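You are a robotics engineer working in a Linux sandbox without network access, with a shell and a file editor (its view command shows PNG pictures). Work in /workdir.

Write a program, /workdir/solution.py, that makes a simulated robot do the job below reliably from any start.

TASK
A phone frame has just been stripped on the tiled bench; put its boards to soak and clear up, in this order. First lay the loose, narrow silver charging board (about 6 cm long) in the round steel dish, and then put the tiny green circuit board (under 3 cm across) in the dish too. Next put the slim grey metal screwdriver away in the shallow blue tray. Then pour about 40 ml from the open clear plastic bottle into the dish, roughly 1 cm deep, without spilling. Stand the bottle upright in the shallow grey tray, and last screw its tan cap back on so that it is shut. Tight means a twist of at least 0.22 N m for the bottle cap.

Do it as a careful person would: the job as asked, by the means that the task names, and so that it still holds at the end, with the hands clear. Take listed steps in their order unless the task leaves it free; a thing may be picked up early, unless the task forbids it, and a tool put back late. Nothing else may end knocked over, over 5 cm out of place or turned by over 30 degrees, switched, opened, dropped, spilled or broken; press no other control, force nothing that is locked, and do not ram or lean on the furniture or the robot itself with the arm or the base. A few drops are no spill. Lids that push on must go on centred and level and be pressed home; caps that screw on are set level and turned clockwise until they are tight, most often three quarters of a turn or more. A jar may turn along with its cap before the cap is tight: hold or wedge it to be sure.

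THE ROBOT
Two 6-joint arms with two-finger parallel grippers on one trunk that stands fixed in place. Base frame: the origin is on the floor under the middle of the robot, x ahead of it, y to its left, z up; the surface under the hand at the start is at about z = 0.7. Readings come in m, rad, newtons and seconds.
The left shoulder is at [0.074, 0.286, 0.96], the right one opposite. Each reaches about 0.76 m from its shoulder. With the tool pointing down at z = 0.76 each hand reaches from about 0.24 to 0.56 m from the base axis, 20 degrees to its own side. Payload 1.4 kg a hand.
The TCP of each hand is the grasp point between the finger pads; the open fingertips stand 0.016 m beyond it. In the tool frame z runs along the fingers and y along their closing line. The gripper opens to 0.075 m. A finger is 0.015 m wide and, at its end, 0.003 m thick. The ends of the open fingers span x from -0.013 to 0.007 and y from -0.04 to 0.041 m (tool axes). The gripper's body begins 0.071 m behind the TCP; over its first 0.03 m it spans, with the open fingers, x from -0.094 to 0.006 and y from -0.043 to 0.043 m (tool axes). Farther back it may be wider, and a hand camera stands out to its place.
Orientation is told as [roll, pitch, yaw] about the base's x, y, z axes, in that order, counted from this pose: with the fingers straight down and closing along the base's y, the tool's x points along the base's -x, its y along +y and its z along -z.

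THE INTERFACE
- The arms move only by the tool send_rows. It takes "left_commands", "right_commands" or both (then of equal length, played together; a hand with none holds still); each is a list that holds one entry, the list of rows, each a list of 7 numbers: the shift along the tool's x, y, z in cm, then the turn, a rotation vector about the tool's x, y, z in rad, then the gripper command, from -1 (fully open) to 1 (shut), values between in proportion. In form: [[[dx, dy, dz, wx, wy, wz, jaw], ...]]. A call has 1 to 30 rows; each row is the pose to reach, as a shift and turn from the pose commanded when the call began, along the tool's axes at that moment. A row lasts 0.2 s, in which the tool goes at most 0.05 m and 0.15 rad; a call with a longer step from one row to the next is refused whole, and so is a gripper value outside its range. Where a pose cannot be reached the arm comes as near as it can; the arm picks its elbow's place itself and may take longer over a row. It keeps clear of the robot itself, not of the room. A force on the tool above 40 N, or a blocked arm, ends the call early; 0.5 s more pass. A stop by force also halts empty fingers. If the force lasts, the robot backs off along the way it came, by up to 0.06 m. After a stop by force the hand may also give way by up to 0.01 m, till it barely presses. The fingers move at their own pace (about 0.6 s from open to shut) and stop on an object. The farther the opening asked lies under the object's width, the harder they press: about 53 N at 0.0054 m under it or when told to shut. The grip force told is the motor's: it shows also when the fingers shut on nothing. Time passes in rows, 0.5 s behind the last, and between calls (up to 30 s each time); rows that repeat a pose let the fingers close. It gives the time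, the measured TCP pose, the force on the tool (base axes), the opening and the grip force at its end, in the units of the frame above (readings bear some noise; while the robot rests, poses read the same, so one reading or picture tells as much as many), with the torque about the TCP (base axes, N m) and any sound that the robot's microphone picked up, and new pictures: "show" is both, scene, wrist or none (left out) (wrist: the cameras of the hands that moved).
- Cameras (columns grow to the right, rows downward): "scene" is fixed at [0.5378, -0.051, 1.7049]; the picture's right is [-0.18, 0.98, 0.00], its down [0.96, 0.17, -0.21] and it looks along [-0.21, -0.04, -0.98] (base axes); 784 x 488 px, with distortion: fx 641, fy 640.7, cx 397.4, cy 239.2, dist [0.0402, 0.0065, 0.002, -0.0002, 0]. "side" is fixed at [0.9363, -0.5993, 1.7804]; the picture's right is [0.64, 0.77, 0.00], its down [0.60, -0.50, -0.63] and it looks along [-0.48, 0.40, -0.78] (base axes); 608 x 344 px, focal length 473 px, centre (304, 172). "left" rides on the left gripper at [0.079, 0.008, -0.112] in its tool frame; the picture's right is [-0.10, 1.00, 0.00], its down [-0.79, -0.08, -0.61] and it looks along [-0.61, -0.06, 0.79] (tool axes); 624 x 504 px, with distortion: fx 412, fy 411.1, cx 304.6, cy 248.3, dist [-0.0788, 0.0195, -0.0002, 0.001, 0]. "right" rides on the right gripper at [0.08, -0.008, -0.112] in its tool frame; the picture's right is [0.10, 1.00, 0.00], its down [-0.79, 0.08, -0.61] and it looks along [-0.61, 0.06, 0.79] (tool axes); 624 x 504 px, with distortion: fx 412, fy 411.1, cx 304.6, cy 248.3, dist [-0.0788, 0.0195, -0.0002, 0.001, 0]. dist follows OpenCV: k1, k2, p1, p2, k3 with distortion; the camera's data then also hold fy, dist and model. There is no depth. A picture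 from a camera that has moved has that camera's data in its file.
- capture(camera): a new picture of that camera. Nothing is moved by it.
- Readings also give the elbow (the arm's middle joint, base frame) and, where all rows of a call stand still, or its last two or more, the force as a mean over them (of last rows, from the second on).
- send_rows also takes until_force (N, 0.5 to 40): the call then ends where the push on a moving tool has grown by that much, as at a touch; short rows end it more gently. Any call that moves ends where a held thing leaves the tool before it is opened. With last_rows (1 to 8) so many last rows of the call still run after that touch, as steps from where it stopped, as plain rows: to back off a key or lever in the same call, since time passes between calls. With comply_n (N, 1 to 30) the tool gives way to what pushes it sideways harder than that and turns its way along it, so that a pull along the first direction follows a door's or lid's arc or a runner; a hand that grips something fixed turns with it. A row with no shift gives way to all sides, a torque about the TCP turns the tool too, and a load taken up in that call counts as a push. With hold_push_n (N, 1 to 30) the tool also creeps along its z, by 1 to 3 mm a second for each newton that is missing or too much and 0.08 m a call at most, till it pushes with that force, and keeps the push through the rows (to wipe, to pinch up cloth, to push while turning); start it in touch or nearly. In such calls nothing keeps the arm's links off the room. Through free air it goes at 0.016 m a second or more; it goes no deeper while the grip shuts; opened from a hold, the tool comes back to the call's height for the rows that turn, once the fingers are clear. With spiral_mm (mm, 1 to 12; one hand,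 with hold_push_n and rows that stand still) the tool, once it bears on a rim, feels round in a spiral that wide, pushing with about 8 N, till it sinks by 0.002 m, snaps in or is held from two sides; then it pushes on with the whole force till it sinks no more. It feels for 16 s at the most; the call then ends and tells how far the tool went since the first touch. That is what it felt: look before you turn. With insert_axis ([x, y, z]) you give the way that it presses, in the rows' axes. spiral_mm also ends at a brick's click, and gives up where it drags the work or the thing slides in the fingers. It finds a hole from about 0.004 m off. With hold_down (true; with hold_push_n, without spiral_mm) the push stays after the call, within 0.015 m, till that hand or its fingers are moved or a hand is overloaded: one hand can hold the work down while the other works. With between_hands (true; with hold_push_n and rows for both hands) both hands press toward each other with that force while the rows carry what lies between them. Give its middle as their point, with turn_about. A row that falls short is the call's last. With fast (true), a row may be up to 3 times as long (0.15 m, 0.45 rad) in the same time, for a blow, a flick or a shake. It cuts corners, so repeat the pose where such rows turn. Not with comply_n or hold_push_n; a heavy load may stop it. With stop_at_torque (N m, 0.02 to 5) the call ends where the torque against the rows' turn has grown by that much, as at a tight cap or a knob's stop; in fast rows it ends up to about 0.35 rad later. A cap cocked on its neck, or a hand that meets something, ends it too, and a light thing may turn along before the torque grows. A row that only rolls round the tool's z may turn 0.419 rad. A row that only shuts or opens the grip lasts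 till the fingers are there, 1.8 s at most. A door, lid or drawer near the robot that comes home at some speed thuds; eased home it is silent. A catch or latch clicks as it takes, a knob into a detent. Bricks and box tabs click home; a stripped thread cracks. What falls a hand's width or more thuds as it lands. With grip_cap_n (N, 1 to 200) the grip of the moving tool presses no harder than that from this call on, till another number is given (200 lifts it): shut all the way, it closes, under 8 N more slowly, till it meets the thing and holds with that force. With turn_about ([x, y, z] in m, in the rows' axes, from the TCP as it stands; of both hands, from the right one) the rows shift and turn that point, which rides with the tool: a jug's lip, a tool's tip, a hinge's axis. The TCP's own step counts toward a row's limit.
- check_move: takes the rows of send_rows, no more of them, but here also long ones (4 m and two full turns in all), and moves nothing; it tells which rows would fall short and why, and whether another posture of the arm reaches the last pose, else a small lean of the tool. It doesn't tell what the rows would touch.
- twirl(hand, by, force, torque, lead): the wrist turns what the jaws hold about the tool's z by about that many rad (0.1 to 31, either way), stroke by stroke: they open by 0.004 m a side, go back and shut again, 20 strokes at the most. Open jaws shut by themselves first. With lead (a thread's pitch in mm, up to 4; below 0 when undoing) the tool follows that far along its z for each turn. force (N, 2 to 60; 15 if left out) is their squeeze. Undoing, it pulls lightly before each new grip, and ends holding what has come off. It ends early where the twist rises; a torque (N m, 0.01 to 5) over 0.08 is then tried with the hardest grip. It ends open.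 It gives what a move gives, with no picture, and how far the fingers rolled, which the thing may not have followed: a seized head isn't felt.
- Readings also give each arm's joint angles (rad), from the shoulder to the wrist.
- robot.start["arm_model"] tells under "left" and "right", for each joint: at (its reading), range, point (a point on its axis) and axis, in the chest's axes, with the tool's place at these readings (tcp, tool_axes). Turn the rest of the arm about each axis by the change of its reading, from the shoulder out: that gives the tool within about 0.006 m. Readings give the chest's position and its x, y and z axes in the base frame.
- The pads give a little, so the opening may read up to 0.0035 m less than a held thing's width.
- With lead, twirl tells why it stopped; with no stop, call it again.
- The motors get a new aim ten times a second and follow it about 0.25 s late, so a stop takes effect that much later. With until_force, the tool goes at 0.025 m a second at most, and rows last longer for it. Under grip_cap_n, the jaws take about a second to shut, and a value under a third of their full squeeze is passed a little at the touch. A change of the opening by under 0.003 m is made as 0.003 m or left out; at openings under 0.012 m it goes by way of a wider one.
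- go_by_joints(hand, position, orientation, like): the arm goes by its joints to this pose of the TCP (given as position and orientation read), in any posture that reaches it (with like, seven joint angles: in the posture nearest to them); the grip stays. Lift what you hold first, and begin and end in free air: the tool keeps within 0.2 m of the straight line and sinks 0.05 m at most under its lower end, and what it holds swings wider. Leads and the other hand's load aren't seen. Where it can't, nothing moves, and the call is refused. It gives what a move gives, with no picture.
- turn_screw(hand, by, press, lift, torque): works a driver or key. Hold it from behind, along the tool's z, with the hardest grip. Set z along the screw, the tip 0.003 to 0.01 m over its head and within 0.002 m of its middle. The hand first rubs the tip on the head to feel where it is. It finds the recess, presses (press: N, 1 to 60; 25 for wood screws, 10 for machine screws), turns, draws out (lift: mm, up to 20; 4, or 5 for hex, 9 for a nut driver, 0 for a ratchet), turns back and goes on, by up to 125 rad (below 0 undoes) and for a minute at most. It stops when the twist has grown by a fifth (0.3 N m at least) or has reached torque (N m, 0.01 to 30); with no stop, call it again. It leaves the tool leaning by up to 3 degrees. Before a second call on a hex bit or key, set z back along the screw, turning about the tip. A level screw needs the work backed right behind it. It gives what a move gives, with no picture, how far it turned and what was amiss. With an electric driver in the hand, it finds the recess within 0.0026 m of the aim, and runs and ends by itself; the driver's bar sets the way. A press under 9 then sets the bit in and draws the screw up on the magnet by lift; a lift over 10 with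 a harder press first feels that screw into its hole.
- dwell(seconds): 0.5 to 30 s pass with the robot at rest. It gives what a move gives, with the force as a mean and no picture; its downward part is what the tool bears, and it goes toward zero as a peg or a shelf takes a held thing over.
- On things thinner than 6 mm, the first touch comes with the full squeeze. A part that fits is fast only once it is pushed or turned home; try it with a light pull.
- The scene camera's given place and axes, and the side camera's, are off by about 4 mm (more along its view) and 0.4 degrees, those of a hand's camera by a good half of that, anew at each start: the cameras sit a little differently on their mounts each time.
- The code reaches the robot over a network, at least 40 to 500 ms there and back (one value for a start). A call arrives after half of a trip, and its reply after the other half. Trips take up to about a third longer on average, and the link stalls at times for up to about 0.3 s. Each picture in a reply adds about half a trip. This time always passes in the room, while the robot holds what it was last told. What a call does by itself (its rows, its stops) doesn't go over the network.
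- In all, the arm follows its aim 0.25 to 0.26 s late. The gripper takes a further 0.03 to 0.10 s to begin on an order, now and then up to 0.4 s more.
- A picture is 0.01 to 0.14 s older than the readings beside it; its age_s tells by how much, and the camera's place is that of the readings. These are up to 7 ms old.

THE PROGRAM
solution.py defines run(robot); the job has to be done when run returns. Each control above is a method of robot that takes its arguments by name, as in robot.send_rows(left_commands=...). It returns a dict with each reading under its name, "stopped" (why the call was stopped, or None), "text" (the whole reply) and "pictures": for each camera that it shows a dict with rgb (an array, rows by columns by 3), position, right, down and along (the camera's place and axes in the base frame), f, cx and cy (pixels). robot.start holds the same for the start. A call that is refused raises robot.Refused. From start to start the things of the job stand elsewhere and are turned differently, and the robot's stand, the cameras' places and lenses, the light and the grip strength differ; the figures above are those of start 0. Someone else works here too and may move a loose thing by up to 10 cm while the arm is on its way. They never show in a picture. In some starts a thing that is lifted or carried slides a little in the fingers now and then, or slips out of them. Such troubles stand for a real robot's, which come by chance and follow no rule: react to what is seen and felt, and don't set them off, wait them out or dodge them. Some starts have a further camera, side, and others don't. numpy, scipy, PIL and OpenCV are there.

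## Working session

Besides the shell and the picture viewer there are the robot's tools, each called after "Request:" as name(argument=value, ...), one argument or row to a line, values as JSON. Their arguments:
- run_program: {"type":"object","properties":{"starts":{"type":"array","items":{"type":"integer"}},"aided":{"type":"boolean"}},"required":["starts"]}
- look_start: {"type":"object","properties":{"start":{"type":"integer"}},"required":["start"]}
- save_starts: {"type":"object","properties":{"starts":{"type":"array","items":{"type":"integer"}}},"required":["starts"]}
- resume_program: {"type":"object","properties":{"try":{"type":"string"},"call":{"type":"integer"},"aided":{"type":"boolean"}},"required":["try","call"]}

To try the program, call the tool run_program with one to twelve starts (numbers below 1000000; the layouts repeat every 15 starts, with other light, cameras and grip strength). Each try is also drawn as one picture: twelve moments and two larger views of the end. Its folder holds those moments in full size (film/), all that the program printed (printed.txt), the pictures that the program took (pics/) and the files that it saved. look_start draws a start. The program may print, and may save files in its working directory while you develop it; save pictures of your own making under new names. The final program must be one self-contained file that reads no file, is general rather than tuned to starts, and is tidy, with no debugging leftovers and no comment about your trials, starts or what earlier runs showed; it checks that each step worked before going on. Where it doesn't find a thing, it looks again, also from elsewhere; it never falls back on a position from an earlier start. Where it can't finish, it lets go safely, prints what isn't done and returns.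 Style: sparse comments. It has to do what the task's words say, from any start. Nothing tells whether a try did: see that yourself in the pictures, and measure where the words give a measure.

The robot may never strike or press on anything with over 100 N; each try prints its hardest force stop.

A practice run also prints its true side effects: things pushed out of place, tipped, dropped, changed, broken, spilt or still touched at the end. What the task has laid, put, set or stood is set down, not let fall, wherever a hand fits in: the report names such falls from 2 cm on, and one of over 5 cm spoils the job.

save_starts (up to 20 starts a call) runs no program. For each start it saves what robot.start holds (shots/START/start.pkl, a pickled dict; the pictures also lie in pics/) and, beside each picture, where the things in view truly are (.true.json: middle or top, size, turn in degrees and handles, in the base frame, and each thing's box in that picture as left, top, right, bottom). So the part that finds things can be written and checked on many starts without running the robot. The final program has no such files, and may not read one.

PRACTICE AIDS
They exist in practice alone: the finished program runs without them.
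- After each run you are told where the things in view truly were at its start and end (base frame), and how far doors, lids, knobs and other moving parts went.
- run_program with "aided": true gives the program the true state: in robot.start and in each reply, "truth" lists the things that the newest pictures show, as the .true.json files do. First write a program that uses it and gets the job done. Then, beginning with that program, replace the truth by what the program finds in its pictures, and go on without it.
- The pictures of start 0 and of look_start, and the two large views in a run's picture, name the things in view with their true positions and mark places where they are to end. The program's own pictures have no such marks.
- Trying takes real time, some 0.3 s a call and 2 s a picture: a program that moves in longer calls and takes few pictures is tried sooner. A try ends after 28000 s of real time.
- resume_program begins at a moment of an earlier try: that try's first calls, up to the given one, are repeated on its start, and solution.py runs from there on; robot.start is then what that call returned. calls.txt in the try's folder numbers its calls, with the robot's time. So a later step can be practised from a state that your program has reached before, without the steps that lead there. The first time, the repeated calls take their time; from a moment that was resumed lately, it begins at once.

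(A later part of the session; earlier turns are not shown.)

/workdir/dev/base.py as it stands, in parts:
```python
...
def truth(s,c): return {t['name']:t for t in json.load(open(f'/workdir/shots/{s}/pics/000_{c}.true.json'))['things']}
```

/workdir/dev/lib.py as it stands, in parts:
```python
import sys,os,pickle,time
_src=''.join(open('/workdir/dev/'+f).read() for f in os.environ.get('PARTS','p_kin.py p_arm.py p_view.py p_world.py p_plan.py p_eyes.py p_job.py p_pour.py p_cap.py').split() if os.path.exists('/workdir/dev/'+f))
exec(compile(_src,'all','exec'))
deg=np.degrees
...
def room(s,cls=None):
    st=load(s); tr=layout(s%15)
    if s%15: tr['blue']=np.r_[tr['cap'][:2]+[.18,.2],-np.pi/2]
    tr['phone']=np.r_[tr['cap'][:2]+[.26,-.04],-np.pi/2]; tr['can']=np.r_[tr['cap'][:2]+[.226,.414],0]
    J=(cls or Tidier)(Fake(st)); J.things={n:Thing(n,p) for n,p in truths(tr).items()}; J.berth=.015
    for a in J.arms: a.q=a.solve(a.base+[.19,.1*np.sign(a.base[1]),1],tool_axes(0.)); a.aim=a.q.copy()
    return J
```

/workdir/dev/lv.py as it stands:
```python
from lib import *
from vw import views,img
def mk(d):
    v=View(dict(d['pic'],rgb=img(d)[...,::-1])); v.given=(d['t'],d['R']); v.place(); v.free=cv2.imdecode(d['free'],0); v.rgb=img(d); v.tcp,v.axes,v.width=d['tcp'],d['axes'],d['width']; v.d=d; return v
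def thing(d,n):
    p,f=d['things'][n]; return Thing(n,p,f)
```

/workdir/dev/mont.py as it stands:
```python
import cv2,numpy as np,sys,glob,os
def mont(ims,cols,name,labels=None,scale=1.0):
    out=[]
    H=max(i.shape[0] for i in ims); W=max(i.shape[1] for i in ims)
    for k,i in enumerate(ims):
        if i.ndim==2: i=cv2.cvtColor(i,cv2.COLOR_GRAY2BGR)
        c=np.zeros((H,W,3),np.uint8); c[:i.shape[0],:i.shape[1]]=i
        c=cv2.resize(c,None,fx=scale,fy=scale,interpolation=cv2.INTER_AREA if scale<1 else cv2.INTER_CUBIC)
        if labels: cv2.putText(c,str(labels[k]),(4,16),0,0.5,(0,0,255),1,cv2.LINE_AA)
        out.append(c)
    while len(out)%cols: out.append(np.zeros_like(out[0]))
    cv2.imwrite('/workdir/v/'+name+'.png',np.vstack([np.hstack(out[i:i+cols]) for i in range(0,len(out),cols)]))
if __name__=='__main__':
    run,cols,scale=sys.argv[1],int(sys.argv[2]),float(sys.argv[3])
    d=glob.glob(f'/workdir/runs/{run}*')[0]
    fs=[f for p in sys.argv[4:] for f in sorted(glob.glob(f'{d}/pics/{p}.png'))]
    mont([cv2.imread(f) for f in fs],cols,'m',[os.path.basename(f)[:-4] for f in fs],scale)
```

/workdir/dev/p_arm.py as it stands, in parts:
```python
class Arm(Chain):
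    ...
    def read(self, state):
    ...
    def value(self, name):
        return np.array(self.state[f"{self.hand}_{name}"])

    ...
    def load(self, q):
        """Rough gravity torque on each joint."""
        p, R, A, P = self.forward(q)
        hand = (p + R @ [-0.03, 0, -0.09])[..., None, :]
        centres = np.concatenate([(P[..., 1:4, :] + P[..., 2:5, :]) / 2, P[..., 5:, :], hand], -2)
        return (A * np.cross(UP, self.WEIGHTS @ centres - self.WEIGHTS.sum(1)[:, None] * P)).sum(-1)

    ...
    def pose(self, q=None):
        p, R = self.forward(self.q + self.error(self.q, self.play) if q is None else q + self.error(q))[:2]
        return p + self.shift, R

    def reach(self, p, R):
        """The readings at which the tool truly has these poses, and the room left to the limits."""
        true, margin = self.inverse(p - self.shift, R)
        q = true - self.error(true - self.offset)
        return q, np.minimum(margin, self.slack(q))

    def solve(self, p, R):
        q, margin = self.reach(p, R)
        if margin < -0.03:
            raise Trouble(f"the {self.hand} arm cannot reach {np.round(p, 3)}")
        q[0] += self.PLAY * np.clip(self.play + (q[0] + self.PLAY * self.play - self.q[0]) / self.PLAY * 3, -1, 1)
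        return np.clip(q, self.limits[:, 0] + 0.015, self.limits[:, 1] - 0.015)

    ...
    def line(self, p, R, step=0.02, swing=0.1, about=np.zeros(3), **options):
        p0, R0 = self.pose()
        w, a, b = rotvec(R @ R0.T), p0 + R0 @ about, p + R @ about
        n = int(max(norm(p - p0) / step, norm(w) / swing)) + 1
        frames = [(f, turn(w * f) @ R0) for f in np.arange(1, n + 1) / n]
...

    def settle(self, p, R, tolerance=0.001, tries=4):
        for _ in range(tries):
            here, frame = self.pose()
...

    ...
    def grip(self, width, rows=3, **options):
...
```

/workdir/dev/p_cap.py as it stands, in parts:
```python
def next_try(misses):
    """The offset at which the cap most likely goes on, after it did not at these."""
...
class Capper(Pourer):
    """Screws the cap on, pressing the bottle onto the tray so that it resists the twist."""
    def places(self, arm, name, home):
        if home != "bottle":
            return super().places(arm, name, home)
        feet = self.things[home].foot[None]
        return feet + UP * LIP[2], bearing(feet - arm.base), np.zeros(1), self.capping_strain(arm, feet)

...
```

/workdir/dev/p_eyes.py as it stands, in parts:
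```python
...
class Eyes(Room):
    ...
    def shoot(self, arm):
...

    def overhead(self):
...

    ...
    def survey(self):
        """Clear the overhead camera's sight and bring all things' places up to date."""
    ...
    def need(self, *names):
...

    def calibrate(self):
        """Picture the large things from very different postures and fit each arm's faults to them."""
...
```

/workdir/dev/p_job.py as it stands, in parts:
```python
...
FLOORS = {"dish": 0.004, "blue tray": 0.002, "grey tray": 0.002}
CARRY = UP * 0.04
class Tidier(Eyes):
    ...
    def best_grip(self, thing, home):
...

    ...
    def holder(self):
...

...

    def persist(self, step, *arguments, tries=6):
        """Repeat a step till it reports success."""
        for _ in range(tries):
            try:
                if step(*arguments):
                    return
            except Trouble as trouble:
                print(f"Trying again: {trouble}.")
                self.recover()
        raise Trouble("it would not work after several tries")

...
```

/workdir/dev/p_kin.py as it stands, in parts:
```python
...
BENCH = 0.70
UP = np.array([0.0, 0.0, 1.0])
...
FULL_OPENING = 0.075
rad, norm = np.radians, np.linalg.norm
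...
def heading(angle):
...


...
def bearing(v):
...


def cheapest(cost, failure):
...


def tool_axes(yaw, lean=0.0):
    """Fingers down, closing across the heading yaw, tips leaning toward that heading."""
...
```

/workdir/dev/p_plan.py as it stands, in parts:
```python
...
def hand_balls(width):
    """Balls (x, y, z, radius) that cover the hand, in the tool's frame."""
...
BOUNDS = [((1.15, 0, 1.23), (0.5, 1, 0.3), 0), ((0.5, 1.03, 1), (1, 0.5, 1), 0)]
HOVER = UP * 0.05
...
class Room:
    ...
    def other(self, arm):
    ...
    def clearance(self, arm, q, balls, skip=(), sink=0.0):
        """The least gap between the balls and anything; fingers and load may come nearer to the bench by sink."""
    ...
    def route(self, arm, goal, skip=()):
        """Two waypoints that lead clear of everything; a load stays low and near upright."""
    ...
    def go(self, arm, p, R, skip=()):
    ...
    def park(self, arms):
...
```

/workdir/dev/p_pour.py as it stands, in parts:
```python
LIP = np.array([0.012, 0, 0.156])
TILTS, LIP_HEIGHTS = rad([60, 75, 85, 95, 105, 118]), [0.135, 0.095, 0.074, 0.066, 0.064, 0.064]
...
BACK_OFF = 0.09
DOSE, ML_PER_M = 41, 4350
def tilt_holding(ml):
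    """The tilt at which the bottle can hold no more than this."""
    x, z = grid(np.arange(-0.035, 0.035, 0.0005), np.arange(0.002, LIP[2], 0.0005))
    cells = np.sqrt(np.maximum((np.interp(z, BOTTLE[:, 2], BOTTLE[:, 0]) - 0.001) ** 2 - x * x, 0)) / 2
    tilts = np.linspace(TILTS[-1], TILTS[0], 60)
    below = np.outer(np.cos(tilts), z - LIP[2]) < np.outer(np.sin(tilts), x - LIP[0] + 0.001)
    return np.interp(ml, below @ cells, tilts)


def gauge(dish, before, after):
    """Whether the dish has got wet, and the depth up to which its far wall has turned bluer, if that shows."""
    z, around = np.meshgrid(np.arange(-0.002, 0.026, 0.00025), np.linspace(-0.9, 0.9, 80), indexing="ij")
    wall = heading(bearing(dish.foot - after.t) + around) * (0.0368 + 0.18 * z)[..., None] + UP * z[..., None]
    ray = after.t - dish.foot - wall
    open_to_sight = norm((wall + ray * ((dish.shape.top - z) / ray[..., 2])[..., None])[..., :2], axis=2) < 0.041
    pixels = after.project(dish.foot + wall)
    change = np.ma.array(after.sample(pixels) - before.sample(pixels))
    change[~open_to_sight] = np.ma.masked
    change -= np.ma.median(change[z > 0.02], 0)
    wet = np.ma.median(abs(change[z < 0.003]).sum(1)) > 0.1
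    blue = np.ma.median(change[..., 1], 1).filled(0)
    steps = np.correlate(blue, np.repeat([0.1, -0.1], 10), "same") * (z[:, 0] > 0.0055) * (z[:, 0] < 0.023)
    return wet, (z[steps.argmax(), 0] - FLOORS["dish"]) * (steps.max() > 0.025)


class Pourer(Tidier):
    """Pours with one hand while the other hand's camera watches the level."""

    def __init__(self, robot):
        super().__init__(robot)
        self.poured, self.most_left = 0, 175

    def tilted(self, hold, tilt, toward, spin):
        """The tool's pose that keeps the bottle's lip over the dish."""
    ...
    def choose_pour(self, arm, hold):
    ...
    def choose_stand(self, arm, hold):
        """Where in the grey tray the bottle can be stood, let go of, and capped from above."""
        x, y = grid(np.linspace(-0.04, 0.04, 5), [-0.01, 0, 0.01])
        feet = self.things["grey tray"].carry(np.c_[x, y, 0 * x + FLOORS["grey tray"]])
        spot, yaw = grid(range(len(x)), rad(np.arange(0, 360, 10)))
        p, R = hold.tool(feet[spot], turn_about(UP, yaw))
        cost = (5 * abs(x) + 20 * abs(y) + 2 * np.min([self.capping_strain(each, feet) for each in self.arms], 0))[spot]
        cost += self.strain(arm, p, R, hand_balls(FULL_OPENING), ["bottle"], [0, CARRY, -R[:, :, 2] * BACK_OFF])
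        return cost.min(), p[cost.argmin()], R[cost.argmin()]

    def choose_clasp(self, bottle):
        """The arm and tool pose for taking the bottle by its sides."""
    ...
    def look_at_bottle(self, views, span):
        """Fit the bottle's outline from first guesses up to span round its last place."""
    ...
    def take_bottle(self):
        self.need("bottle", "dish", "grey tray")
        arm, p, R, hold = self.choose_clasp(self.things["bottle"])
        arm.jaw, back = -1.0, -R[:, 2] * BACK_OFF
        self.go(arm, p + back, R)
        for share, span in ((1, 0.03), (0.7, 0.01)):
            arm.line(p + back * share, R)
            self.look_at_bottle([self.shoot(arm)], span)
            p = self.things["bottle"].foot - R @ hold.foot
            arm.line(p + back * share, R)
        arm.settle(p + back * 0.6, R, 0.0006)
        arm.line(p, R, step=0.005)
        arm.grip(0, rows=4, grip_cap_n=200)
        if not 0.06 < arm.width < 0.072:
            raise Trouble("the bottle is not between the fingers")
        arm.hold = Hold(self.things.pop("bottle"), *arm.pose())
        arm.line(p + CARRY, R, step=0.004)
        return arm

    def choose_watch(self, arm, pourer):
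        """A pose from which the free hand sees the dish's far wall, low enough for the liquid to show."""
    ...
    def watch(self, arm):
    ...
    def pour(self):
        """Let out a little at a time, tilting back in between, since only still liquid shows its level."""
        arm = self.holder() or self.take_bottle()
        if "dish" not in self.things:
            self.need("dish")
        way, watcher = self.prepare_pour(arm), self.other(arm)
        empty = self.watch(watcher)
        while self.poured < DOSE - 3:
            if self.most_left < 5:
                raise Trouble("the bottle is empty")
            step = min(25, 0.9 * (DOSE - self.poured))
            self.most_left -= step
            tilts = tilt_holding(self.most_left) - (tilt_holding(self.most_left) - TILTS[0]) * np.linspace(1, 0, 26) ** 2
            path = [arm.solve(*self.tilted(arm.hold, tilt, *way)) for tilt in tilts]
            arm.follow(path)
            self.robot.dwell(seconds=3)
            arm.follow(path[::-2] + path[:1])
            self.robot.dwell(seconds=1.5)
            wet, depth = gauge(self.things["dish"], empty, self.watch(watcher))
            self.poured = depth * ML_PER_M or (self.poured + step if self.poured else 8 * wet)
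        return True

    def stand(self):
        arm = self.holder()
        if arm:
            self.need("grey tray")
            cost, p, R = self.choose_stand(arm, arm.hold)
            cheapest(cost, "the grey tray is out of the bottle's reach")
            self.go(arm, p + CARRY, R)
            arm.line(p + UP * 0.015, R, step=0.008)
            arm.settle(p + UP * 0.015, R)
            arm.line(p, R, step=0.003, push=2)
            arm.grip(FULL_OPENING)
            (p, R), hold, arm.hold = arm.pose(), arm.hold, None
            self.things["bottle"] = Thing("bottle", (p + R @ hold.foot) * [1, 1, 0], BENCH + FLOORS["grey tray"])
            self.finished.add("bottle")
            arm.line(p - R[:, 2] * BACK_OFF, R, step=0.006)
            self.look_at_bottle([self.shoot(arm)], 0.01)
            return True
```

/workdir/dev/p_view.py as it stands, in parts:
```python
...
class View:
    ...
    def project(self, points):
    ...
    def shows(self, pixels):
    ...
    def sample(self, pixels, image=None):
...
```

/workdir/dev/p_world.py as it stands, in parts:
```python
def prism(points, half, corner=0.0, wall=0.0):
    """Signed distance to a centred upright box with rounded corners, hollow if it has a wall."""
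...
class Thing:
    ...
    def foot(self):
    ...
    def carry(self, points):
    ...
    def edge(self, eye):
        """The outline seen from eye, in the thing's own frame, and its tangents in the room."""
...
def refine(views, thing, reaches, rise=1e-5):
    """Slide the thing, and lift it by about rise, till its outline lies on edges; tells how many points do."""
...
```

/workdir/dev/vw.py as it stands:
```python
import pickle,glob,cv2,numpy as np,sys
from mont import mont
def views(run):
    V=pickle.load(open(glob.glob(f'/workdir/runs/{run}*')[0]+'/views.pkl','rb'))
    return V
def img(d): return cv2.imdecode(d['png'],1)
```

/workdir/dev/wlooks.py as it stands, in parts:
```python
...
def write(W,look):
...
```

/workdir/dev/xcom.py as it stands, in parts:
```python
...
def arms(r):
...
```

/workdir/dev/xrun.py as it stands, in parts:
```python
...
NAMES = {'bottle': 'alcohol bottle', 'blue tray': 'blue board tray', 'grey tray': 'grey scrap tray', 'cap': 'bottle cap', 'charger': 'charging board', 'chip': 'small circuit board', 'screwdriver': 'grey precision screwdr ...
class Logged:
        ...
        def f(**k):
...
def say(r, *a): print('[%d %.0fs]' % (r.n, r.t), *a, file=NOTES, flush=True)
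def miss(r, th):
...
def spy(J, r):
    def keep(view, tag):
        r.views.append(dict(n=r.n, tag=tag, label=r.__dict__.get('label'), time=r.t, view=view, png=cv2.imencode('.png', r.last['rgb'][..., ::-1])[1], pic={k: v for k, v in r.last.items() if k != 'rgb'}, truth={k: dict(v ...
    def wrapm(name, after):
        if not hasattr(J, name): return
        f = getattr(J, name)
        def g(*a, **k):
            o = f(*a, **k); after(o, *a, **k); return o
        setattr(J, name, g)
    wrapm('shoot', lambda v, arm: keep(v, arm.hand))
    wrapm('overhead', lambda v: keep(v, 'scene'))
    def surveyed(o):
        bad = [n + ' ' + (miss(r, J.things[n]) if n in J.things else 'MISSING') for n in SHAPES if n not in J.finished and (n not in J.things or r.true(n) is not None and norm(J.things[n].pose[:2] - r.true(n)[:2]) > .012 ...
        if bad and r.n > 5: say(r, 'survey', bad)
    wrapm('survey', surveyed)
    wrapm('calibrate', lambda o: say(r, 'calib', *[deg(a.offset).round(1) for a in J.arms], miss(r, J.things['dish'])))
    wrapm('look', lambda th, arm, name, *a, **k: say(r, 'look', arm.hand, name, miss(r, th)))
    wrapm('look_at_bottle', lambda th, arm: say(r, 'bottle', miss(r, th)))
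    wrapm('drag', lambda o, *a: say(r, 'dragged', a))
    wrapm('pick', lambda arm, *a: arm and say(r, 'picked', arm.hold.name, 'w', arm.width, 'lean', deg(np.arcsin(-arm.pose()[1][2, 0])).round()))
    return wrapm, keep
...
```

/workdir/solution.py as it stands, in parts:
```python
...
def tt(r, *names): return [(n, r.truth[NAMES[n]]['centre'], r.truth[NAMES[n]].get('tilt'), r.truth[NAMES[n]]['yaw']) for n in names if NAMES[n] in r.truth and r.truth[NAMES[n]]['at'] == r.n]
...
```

```bash
cd /workdir/dev; sed -i 's/return feet + UP \* LIP\[2\], bearing(feet - arm.base)/return feet + UP * (LIP[2] + 0.008), bearing(feet - arm.base)/' p_cap.py
cat > t26.py <<'E'
from lv import *
V={d['label']:d for d in views('031') if d['label']}
ref=mk(V['watch 85']); th=thing(V['watch 85'],'dish'); print(refine([ref],th,(8,5,3,2)))
for k in ['watch 75','watch 90','watch 99','watch 101','watch back']: print(k,gauge(th,ref,mk(V[k])))
print([(m,deg(tilt_holding(m)).round(1)) for m in (175,150,125,100,75,50,35,20,10,5)])
print(next_try([])); M=[]
for i in range(8): M.append(next_try(M))
print(np.array(M)[:,:2].T*1e3)
E
python t26.py
cat > t16.py <<'E'
from lib import *
for s in (map(int,sys.argv[1:]) if sys.argv[1:] else range(15)):
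    J=room(s,Capper); t0=time.time(); J.parked=set(J.arms); o=''
    for n in ('charger','chip','screwdriver'): J.things.pop(n)
    try:
        a,p,R,h=J.choose_clasp(J.things['bottle']); o='%s lean %.0f h %.3f dyaw %.0f m %.2f'%(a.hand[0],deg(np.arccos(-R[2,2])),p[2],deg(bearing(R[:,2])-bearing(p-a.base)),a.reach(p,R)[1])
        a.q=J.route(a,a.solve(p-R[:,2]*.09,R))[-1]; J.parked.discard(a); a.q=a.solve(p+UP*.04,R); a.hold=h; J.things.pop('bottle')
        c,*way=J.choose_pour(a,h); o+=' pour c %.2f %s'%(c,deg(way).round())
        J.claims={a:[a.solve(*J.tilted(h,t,*way)) for t in TILTS]}; w=J.other(a); p,R=J.choose_watch(w,a); e=p+R@w.eye-J.things['dish'].foot
        o+=' watch az %.0f d %.2f el %.0f m %.2f'%(deg(bearing(e)),norm(e),deg(np.arcsin((e[2]-.02)/norm(e-UP*.02))),w.reach(p,R)[1]); w.q=J.route(w,w.solve(p,R))[-1]; J.parked.discard(w)
        a.q=J.route(a,J.claims[a][0])[-1]; J.claims={}; w.q=J.route(w,w.solve(w.base+[.19,.1*np.sign(w.base[1]),1],tool_axes(0.)))[-1]; J.parked.add(w)
        c,p,R=J.choose_stand(a,h); f=p+R@h.foot; o+=' stand c %.2f dyaw %.0f off %s'%(c,deg(bearing(R[:,2])-bearing(p-a.base)),(f-J.things['grey tray'].foot)[:2].round(2)); J.route(a,a.solve(p+HOVER,R))
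        a.hold=None; J.parked=set(J.arms); J.things['bottle']=Thing('bottle',f*[1,1,0],.702); b=J.best_grip(J.things['cap'],'bottle'); o+=' cap %.1f %s'%(b[0],b[1].hand[0] if b[1:] else '')
    except Trouble as e: o+=' '+str(e)
    print(s,o,'t %.1f'%(time.time()-t0),flush=True)
E
OMP_NUM_THREADS=1 timeout 550 python t16.py
```

```text
54
watch 75 (np.True_, np.float64(0.0))
watch 90 (np.False_, np.float64(0.0))
watch 99 (np.True_, np.float64(0.0))
watch 101 (np.True_, np.float64(0.0))
watch back (np.True_, np.float64(0.00775))
[(175, np.float64(86.3)), (150, np.float64(88.1)), (125, np.float64(90.1)), (100, np.float64(92.1)), (75, np.float64(94.2)), (50, np.float64(96.6)), (35, np.float64(98.3)), (20, np.float64(100.8)), (10, np.float64(103.7)), (5, np.float64(106.3))]
[0. 0. 0.]
[[ 0.  -0.4  0.4  1.2 -1.2 -0.4  1.6 -1.6]
 [ 0.  -0.4  0.8 -0.8  0.8 -1.6  0.8 -0.8]]
0 r lean 58 h 0.785 dyaw -0 m 0.96 pour c 0.33 [120.   0.] watch az 135 d 0.28 el 30 m 0.65 stand c 0.44 dyaw -50 off [0. 0.] cap 1.5 r t 2.6
1 r lean 58 h 0.785 dyaw 0 m 0.86 pour c 0.30 [310.   0.] watch az 75 d 0.34 el 30 m 0.32 stand c 0.41 dyaw 54 off [0. 0.] cap 1.4 r t 1.4
2 r lean 58 h 0.785 dyaw -0 m 0.93 pour c 0.29 [130.   0.] watch az 60 d 0.34 el 37 m 0.04 stand c 0.44 dyaw 48 off [0. 0.] cap 1.4 r t 1.6
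3 r lean 58 h 0.785 dyaw 0 m 0.91 pour c 0.35 [130. -10.] watch az 75 d 0.34 el 30 m 0.28 stand c 0.46 dyaw 47 off [0. 0.] cap 1.3 r t 1.2
4 r lean 58 h 0.785 dyaw -0 m 0.93 pour c 0.43 [140. -20.] watch az 90 d 0.34 el 30 m 0.44 stand c 0.43 dyaw 52 off [0. 0.] cap 1.2 r t 1.5
5 r lean 58 h 0.785 dyaw 0 m 1.02 pour c 0.28 [130.   0.] watch az 60 d 0.34 el 37 m 0.08 stand c 0.44 dyaw 53 off [0. 0.] cap 1.3 r t 1.3
6 r lean 65 h 0.775 dyaw 0 m 0.88 pour c 0.40 [300.  10.] watch az -180 d 0.28 el 30 m 0.44 stand c 0.54 dyaw 47 off [0. 0.] cap 1.3 r t 5.9
7 l lean 58 h 0.775 dyaw 15 m 0.59 pour c 0.30 [230.   0.] watch az 180 d 0.34 el 30 m 0.26 stand c 0.44 dyaw -33 off [0. 0.] cap 1.6 r t 3.5
8 r lean 58 h 0.785 dyaw -0 m 0.95 pour c 0.47 [310.  20.] watch az 75 d 0.34 el 30 m 0.12 stand c 0.41 dyaw 47 off [0. 0.] cap 1.3 r t 1.1
9 r lean 58 h 0.775 dyaw 25 m 0.88 pour c 0.29 [130.   0.] watch az 75 d 0.34 el 30 m 0.05 stand c 0.45 dyaw 48 off [0. 0.] cap 1.4 r t 1.3
10 r lean 65 h 0.785 dyaw -10 m 0.92 pour c 0.49 [320.  30.] watch az 90 d 0.34 el 30 m 0.43 stand c 0.55 dyaw 42 off [0. 0.] cap 1.5 r t 3.7
11 r lean 58 h 0.785 dyaw 0 m 1.05 pour c 0.42 [300.  20.] watch az 165 d 0.34 el 30 m 0.70 stand c 0.46 dyaw 40 off [0. 0.] cap 1.6 r t 2.9
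12 r lean 58 h 0.785 dyaw -0 m 0.62 pour c 0.28 [310.   0.] watch az 75 d 0.34 el 30 m 0.42 stand c 0.44 dyaw 50 off [0. 0.] cap 1.4 r t 1.5
13 r lean 58 h 0.785 dyaw 0 m 1.02 pour c 0.31 [290.   0.] watch az 165 d 0.34 el 30 m 1.12 stand c 0.43 dyaw 49 off [0. 0.] cap 1.5 r t 2.8
14  no hand can get at the bottle t 0.0
```

```bash
cd /workdir/dev; cat > t27.py <<'E'
from lib import *
for s in range(15):
    J=room(s,Capper); print(s,*[(n,J.things[n].foot[:2].round(2).tolist()) for n in ('bottle','phone','dish','grey tray')])
J=room(14,Capper); J.parked=set(J.arms); b=J.things['bottle']; a=J.arms[1]
for lean in (58,65,72,80):
  for h in (.06,.075):
    p=b.foot+UP*h; R=tool_axes(bearing(p-a.base),rad(lean)); B=hand_balls(.075)
    o=[]
    for sh in (0,CARRY):
        q,m=a.reach(p+sh,R); c=p+sh+B[:,:3]@R.T; o+=[m.round(2),J.clearance(a,q,B,['bottle'],.03).round(3),(prism(c-BOUNDS[0][0],*BOUNDS[0][1:])-B[:,3]).min().round(3)]
    print(lean,h,*o)
E
python t27.py
```

```text
0 ('bottle', [0.61, -0.29]) ('phone', [0.65, -0.1]) ('dish', [0.53, -0.13]) ('grey tray', [0.36, -0.3])
1 ('bottle', [0.56, -0.2]) ('phone', [0.55, -0.05]) ('dish', [0.42, 0.03]) ('grey tray', [0.37, -0.21])
2 ('bottle', [0.59, -0.18]) ('phone', [0.6, -0.05]) ('dish', [0.44, -0.01]) ('grey tray', [0.41, -0.23])
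3 ('bottle', [0.59, -0.24]) ('phone', [0.6, -0.05]) ('dish', [0.48, 0.01]) ('grey tray', [0.34, -0.18])
4 ('bottle', [0.59, -0.18]) ('phone', [0.6, 0.05]) ('dish', [0.45, 0.09]) ('grey tray', [0.38, -0.13])
5 ('bottle', [0.63, -0.36]) ('phone', [0.6, -0.05]) ('dish', [0.44, -0.01]) ('grey tray', [0.36, -0.26])
6 ('bottle', [0.67, -0.28]) ('phone', [0.65, 0.0]) ('dish', [0.52, -0.01]) ('grey tray', [0.43, -0.21])
7 ('bottle', [0.53, -0.16]) ('phone', [0.55, 0.0]) ('dish', [0.44, -0.01]) ('grey tray', [0.26, -0.16])
8 ('bottle', [0.6, -0.24]) ('phone', [0.6, 0.0]) ('dish', [0.49, 0.07]) ('grey tray', [0.35, -0.11])
9 ('bottle', [0.54, -0.34]) ('phone', [0.6, -0.05]) ('dish', [0.45, -0.01]) ('grey tray', [0.38, -0.23])
10 ('bottle', [0.66, -0.19]) ('phone', [0.6, 0.05]) ('dish', [0.49, 0.1]) ('grey tray', [0.38, -0.05])
11 ('bottle', [0.64, -0.27]) ('phone', [0.7, -0.05]) ('dish', [0.53, -0.01]) ('grey tray', [0.44, -0.3])
12 ('bottle', [0.5, -0.28]) ('phone', [0.55, -0.05]) ('dish', [0.4, 0.0]) ('grey tray', [0.3, -0.16])
13 ('bottle', [0.63, -0.31]) ('phone', [0.65, -0.1]) ('dish', [0.5, -0.06]) ('grey tray', [0.43, -0.29])
14 ('bottle', [0.69, -0.18]) ('phone', [0.6, 0.0]) ('dish', [0.48, 0.02]) ('grey tray', [0.33, -0.25])
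58 0.06 0.78 0.025 0.038 0.79 -0.001 -0.001
58 0.075 0.79 0.024 0.024 0.79 -0.016 -0.016
65 0.06 0.89 0.009 0.043 0.92 0.003 0.003
65 0.075 0.91 0.024 0.028 0.92 -0.012 -0.012
72 0.06 0.74 -0.008 0.049 0.81 0.009 0.009
72 0.075 0.76 0.007 0.034 0.85 -0.006 -0.006
80 0.06 0.5 -0.025 0.059 0.56 0.015 0.021
80 0.075 0.52 -0.01 0.044 0.59 0.009 0.009
```

View /workdir/shots/14/pics/000_scene.png

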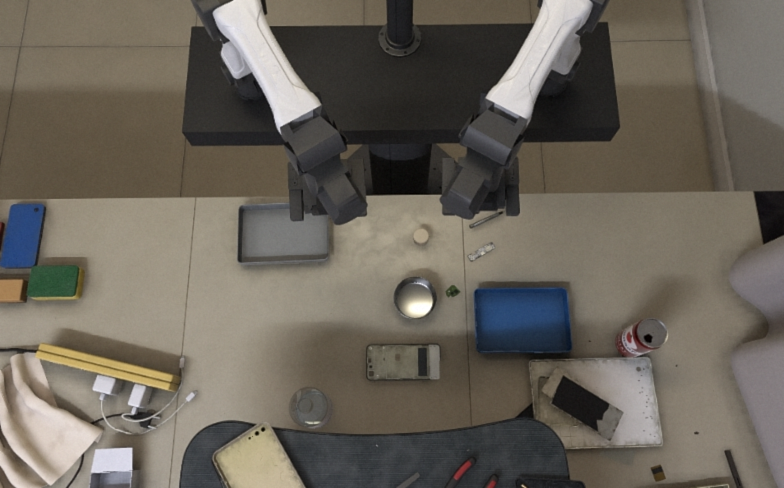

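```bash
cd /workdir/dev; python - <<'E'
s=open('p_pour.py').read()
s=s.replace('x - LIP[0] + 0.001)','x - LIP[0] + 0.004)')
a=s.index('def gauge'); b=s.index('class Pourer')
s=s[:a]+'''def depth_in(dish, before, after):
    """The depth up to which the dish's far wall has turned bluer; 0 if no such edge shows."""
    heights = np.arange(0.002, 0.026, 0.00025)
    z, around = np.meshgrid(heights, np.linspace(-0.7, 0.7, 60), indexing="ij")
    wall = heading(bearing(dish.foot - after.t) + around) * (0.0368 + 0.18 * z)[..., None] + UP * z[..., None]
    pixels = after.project(dish.foot + wall)
    bluer = np.median((after.sample(pixels) - before.sample(pixels))[..., 1], 1)
    steps = np.correlate(bluer, np.repeat([0.1, -0.1], 10), "valid")
    return max(heights[steps.argmax() + 10] - FLOORS["dish"], 0) * (steps.max() > 0.025)


'''+s[b:]
s=s.replace('''            wet, depth = gauge(self.things["dish"], empty, self.watch(watcher))
            self.poured = depth * ML_PER_M or (self.poured + step if self.poured else 8 * wet)
''','''            seen = depth_in(self.things["dish"], empty, self.watch(watcher)) * ML_PER_M
            self.poured = seen or self.poured and self.poured + step
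''')
s=s.replace('["bottle"], [0, CARRY, -R[:, :, 2] * BACK_OFF])\n            k =','["bottle"], [0, UP * 0.015, -R[:, :, 2] * BACK_OFF])\n            k =')
s=s.replace('''        arm.line(p + CARRY, R, step=0.004)
        return arm''','''        arm.line(p + UP * 0.015, R, step=0.004)
        arm.line(p + UP * 0.015 + back / 2, R, step=0.008)
        return arm''')
a=s.index('    def stand(')
s=s[:a]+'''    def stand(self):
        arm = self.holder() or self.take_bottle()
        for _ in range(2):
            cost, p, R = self.choose_stand(arm, arm.hold)
            cheapest(cost, "the grey tray is out of the bottle's reach")
            self.go(arm, p + CARRY, R)
            view, tray = self.overhead(), self.things["grey tray"].foot[:2]
            scores, poses = view.scores("grey tray", tray - 0.11, tray + 0.11, view.free)
            if norm(poses[scores.argmax(), :2] - tray) < 0.012:
                break
            self.need("grey tray")
        else:
            self.go(arm, p + CARRY, R)
        arm.line(p + UP * 0.015, R, step=0.008)
        arm.settle(p + UP * 0.015, R)
        arm.line(p, R, step=0.003, push=2)
        arm.grip(FULL_OPENING)
        (p, R), hold, arm.hold = arm.pose(), arm.hold, None
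        self.things["bottle"] = Thing("bottle", (p + R @ hold.foot) * [1, 1, 0], BENCH + FLOORS["grey tray"])
        arm.line(p - R[:, 2] * BACK_OFF, R, step=0.006)
        self.look_at_bottle([self.shoot(arm)], 0.01)
        self.finished.add("bottle")
        return True
'''
open('p_pour.py','w').write(s)
E
cat > p_run.py <<'E'


def work(job):
    steps = [("laying the charging board in the dish", job.stow, "charger", "dish"),
             ("putting the small board in the dish", job.stow, "chip", "dish"),
             ("putting the screwdriver in the blue tray", job.stow, "screwdriver", "blue tray"),
             ("pouring 40 ml into the dish", job.pour),
             ("standing the bottle in the grey tray", job.stand),
             ("screwing the cap on", job.close)]
    try:
        job.survey()
        job.calibrate()
        while steps:
            job.persist(*steps[0][1:])
            steps.pop(0)
    except Trouble as trouble:
        print(f"Stopping: {trouble}. Not done: {'; '.join(step[0] for step in steps)}.")
    job.park(job.arms)
E
sed -i 's/def persist(self, step, \*arguments, tries=6)/def persist(self, step, *arguments, tries=10)/' p_job.py
cat > y5.py <<'E'
def main(r):
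    J = Capper(r); wrapm, keep = spy(J, r)
    def rel():
        c, b = r.truth[NAMES['cap']], r.truth[NAMES['bottle']]
        return 'cap-bottle', ((np.array(c['centre']) - b['centre']) * 1e3).round().tolist(), 'yaw b %s c-b %s' % (b['yaw'], (c['yaw'] - b['yaw']) % 360), 'tilts', c['tilt'], b['tilt']
    def shot(arm, label):
        r.label = label; v = J.shoot(arm); r.label = None; return v
    global depth_in
    _d = depth_in
    def depth_in(*a):
        o = _d(*a); say(r, 'depth %.1f' % (o * 1e3), 'left', round(J.most_left), 'tilt %.1f' % deg(tilt_holding(J.most_left))); return o
    def tw(m, arm, centre, grasp, rolls, push=0):
        if r.truth and push: shot(arm, 'twist'); say(r, 'twist %.0f push %d m %.2f F %s lag6 %.2f' % (deg(rolls[-1]), push, m, arm.value('contact_force'), deg(arm.aim - arm.q)[5]), *rel())
    wrapm('twist', tw)
    global next_try
    _n = next_try
    def next_try(m):
        o = _n(m); say(r, 'probe', (o[:2] * 1e3).round(1), 'missed', [(x[:2] * 1e3).round(1) for x in m[-1:]]); return o
    wrapm('seat_cap', lambda o, arm: r.truth and (shot(arm, 'seated'), say(r, 'seated', *rel(), (arm.hold.foot * 1e3).round(1))))
    wrapm('stand', lambda o: say(r, 'stood', tt(r, 'bottle', 'grey tray')))
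    work(J)
E
python - <<'E'
s=open('/workdir/dev/xrun.py').read()
s=s.replace("wrapm('look_at_bottle', lambda th, arm: say(r, 'bottle', miss(r, th)))","wrapm('look_at_bottle', lambda f, views, span: say(r, 'bottle', miss(r, J.things['bottle']), 'dz %.1f' % ((f[2] - J.things['bottle'].floor) * 1e3)))")
open('/workdir/dev/xrun.py','w').write(s)
E
cat > b.sh <<'E'
#!/bin/bash
cd /workdir/dev; ./mk.sh p_kin.py p_arm.py p_view.py p_world.py p_plan.py p_eyes.py p_job.py p_pour.py p_cap.py p_run.py xrun.py ${1:-y5.py}; python -m pyflakes ../solution.py 2>/dev/null | head; python -c "import ast;ast.parse(open('../solution.py').read())"
E
chmod +x b.sh; ./b.sh; sed -i 's/gauge(th/depth_in(th/' t26.py; python t26.py | head -7; sed -i 's/a.q=a.solve(p+UP\*.04,R)/a.q=a.solve(p+UP*.015-R[:,2]*.045,R)/' t16.py; OMP_NUM_THREADS=1 python t16.py 14
```

```text
54
watch 75 0.0
watch 90 0.0
watch 99 0.0
watch 101 0.0
watch back 0.007750000000000009
[(175, np.float64(88.2)), (150, np.float64(90.0)), (125, np.float64(92.0)), (100, np.float64(94.0)), (75, np.float64(96.1)), (50, np.float64(98.5)), (35, np.float64(100.3)), (20, np.float64(103.2)), (10, np.float64(106.5)), (5, np.float64(109.3))]
14 r lean 58 h 0.775 dyaw -0 m 0.79 pour c 0.36 [130. -10.] watch az 75 d 0.34 el 30 m 0.28 stand c 0.51 dyaw 49 off [0. 0.] cap 1.3 r t 1.5
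```

Request:
run_program(
  starts=[1],
  aided=true,
)

```text
start 1: the program ran to its end; ended at 441 s after 167 calls; force stops 0; side effects: none; picture: runs/032_start1/film.png
truly, at the start (base frame, m): charging board middle [0.343, 0.184, 0.702], turned 65.0 degrees; dish top [0.42, 0.032, 0.704], turned -11.0 degrees; small circuit board middle [0.289, 0.127, 0.701], turned 68.0 degrees; steel alcohol dish middle [0.42, 0.032, 0.716], turned -11.0 degrees; grey precision screwdriver middle [0.245, 0.183, 0.704], turned -8.0 degrees; board tray top [0.47, 0.19, 0.702], turned -90.0 degrees; alcohol bottle middle [0.565, -0.203, 0.778], turned 98.0 degrees; scrap tray top [0.374, -0.211, 0.702], turned 143.0 degrees; bottle cap middle [0.29, -0.01, 0.711], turned -90.0 degrees; grey scrap tray middle [0.374, -0.211, 0.712], turned 143.0 degrees; blue board tray middle [0.47, 0.19, 0.712], turned -90.0 degrees; foil tape strip middle [0.534, -0.012, 0.702], turned -90.0 degrees; foil tape tail middle [0.554, -0.012, 0.702], turned to -0.2 degrees (shut 0.0, open 100.0); foil tape tail middle [0.57, -0.012, 0.702], turned to 0.2 degrees (shut 0.0, open 100.0); stripped phone frame middle [0.55, -0.05, 0.703], turned -90.0 degrees; empty red can middle [0.516, 0.404, 0.768], turned -132.0 degrees
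truly, at the end (base frame, m): charging board middle [0.421, 0.03, 0.706], turned 40.0 degrees; dish top [0.42, 0.032, 0.704], turned -11.0 degrees; small circuit board middle [0.417, 0.033, 0.708], turned 64.0 degrees; steel alcohol dish middle [0.42, 0.032, 0.716], turned -11.0 degrees; grey precision screwdriver middle [0.467, 0.19, 0.706], turned 81.0 degrees; board tray top [0.467, 0.19, 0.702], turned -90.0 degrees; alcohol bottle middle [0.372, -0.202, 0.78], turned 147.0 degrees; scrap tray top [0.374, -0.211, 0.702], turned 143.0 degrees; blue board tray middle [0.467, 0.19, 0.712], turned -90.0 degrees; grey scrap tray middle [0.374, -0.211, 0.712], turned 143.0 degrees; white backlight panel middle [0.617, 0.276, 0.713], turned -128.0 degrees; small ivory phone shell middle [0.629, 0.251, 0.709], turned -95.0 degrees; empty red can middle [0.516, 0.404, 0.768], turned -132.0 degrees; black phone back cover middle [0.659, 0.217, 0.702], turned -52.0 degrees; foil tape strip middle [0.534, -0.012, 0.702], turned -90.0 degrees; far board catch middle [0.582, 0.012, 0.703], slid to -0.0 (shut 0.0, open 0.001)
truly, parts that move: foil tape tail turns from 0 (shut) to 100 (open) degrees: -0.2 at the start, -0.2 to -0.2 on the way, -0.2 at the end; foil tape tail turns from 0 (shut) to 100 (open) degrees: 0.2 at the start, 0.2 to 0.2 on the way, 0.2 at the end; far board catch slides from 0 (shut) to 1 (open) mm: -0 at the start, -0 to -0 on the way, -0 at the end; near board catch slides from 0 (shut) to 1 (open) mm: -0 at the start, -0 to -0 on the way, -0 at the end; foil tape tail turns from 0 (shut) to 100 (open) degrees: -0.2 at the start, -0.2 to -0.2 on the way, -0.2 at the end
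Trying again: the screwdriver is not where it was seen.
Traceback (most recent call last):
  File "solution.py", line 1496, in run
    try: main(r)
         ~~~~^^^
  File "solution.py", line 1519, in main
    work(J)
    ~~~~^^^
  File "solution.py", line 1430, in work
    job.persist(*steps[0][1:])
    ~~~~~~~~~~~^^^^^^^^^^^^^^^
  File "solution.py", line 1092, in persist
    if step(*arguments):
       ~~~~^^^^^^^^^^^^
  File "solution.py", line 1472, in g
    o = f(*a, **k); after(o, *a, **k); return o
                    ~~~~~^^^^^^^^^^^^
  File "solution.py", line 1518, in <lambda>
    wrapm('stand', lambda o: say(r, 'stood', tt(r, 'bottle', 'grey tray')))
                                             ^^
NameError: name 'tt' is not defined
```

```bash
cd /workdir/dev; head -1 y2.py >> xrun.py; ./b.sh; cut -c1-200 ../runs/032*/notes.txt; python -c "
from vw import *
V=views('032'); W=[d for d in V if d['tag']=='left'][-9:]+[d for d in V if d['tag']=='scene'][-1:]+V[-1:]
mont([img(d)[:400,:624] for d in W],4,'m',[d['n'] for d in W],0.6)"
```

```text
[38 119s] calib [ 0.1 -0.  -0.7 -0.2 -1.1 -3.5] [ 0.3 -0.3 -1.2  1.8  2.1 -0.2] err [-5.7 -2.1] 
[40 124s] survey ['screwdriver err [-57.  -46.5] -85.0']
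[42 129s] look left charger err [-4.5 -2.2] -2.0
[47 140s] picked charger w 0.0151 lean 4.0
[49 143s] look left dish err [-6.3 -2.5] 
[57 158s] survey ['charger MISSING', 'screwdriver err [-61.5 -46.5] -81.0']
   changed mm2 1203
[58 158s] survey ['screwdriver err [-61.5 -46.5] -81.0']
[60 167s] look left chip err [-5.9 -1.8] 0.0
[66 179s] picked chip w 0.0216 lean -0.0
[68 182s] look left dish err [-6.4 -3.3] 
[75 197s] survey ['chip MISSING', 'screwdriver err [-61.5 -46.5] -81.0']
   changed mm2 852
[76 197s] survey ['screwdriver err [-57.  -46.5] -85.0']
[81 213s] survey ['screwdriver err [-15.   3.] 4.0']
[83 222s] look left screwdriver err [-5.  1.] -1.0
[89 235s] picked screwdriver w 0.0073 lean -20.0
[91 241s] look left blue tray err [-4.8 -1. ] -0.0
   changed mm2 1956
[103 268s] bottle err [-18.1  -2. ]  dz -7.0
[106 272s] bottle err [-18.4  -1.5]  dz -8.4
[117 292s] look left dish err [-7.8 -1.8] 
[125 317s] depth 0.0 left 150 tilt 90.0
[130 334s] depth 0.0 left 125 tilt 92.0
[135 350s] depth 0.0 left 100 tilt 94.0
[140 366s] depth 0.0 left 75 tilt 96.1
[145 383s] depth 0.0 left 50 tilt 98.5
[150 399s] depth 4.3 left 25 tilt 102.1
[155 415s] depth 10.3 left 5 tilt 109.5
[167 440s] bottle err [-10.5 -13.5]  dz -0.9
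```

View /workdir/v/m.png

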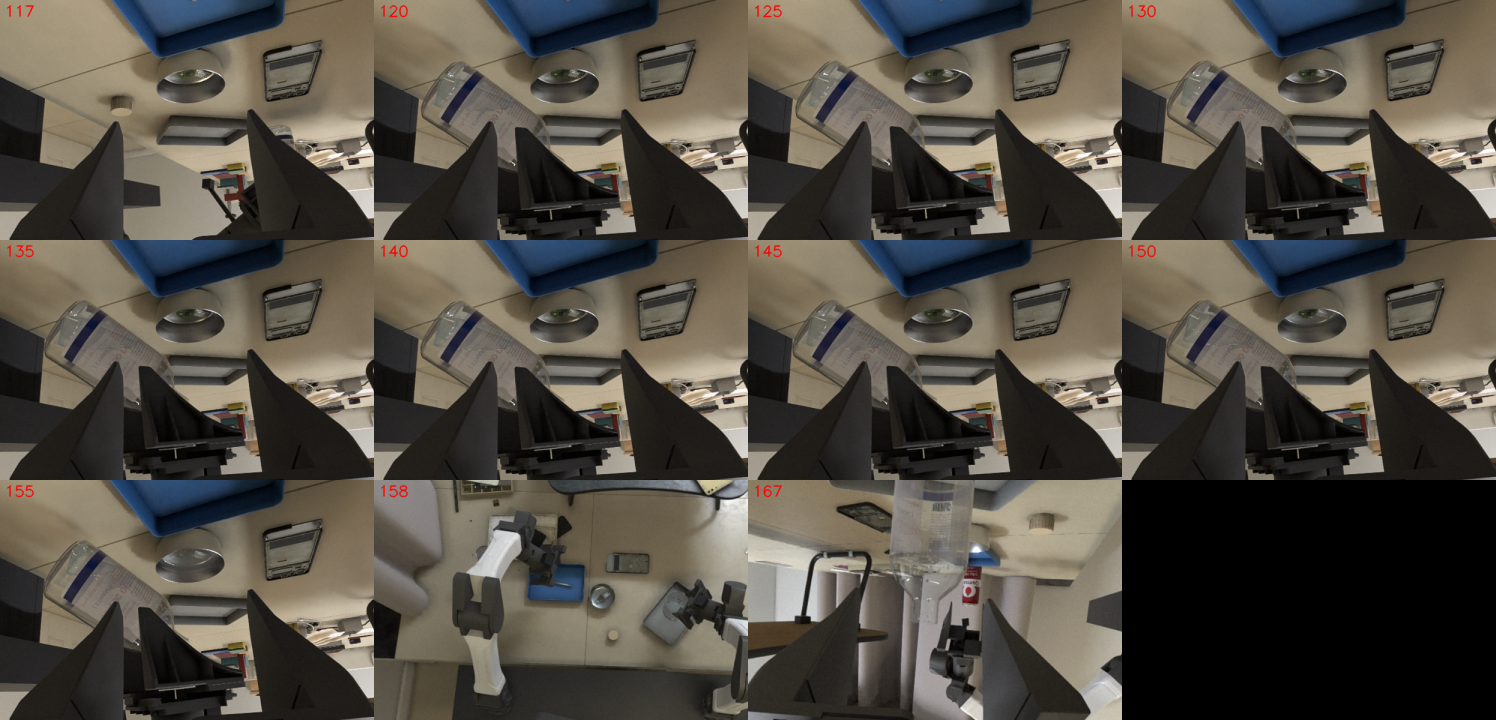

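```bash
cd /workdir/dev; grep -oh '"name": "alcohol bottle"[^}]*' ../shots/{1,5,9}/pics/*scene*.true.json | cut -c1-120; cat > t28.py <<'E'
from lv import *
run=sys.argv[1]; ims=[]; L=[]
for d in [d for d in views(run) if d['n'] in map(int,sys.argv[2:])]:
    v=mk(d); c=d['truth']['alcohol bottle']; b=thing(d,'bottle'); b.pose[:2]=np.array(c['centre'][:2])+[-.006,-.002]; n=refine([v],b,(12,6,2.5),.002); print(d['n'],n,b.foot-c['centre'],(b.foot-v.tcp)@v.axes,v.focus)
    I=cv2.resize(v.rgb[0:300,170:470],None,fx=1.75,fy=1.75,interpolation=cv2.INTER_CUBIC)
    for p in (v.project(b.carry(b.edge(v.t)[0]))[::3]-[170,0]+.5)*1.75: cv2.circle(I,tuple(np.int32(p)),1,(0,0,255),-1)
    ims.append(I); L.append(d['n'])
mont(ims,3,'m',L,1)
E
python t28.py 032 103 106 167; python - <<'E'
import pickle
C=pickle.load(open('/workdir/runs/032_start1/calls.pkl','rb'))
last=None
for i,(n,k,o) in enumerate(C):
    for t in o.get('truth') or []:
        if t['name']=='blue board tray' and t['centre']!=last: last=t['centre']; print(i+1,last)
E
```

```text
"name": "alcohol bottle", "centre": [0.565, -0.203, 0.778], "size": [0.071, 0.071, 0.156], "yaw": 98.0, "tilt": 0, "foot
"name": "alcohol bottle", "centre": [0.628, -0.363, 0.778], "size": [0.071, 0.071, 0.156], "yaw": 97.0, "tilt": 0, "foot
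"name": "alcohol bottle", "centre": [0.537, -0.345, 0.778], "size": [0.071, 0.071, 0.156], "yaw": -128.0, "tilt": 0, "fo
103 76 [-0.0181 -0.002  -0.0817] [0.0859 0.0045 0.1244] [412.  411.1]
106 120 [-0.0186 -0.0016 -0.0864] [0.0786 0.0011 0.1123] [412.  411.1]
167 60 [-0.009  -0.009  -0.0783] [0.0706 0.0002 0.138 ] [412.  411.1]
1 [0.47, 0.19, 0.712]
96 [0.467, 0.19, 0.712]
```

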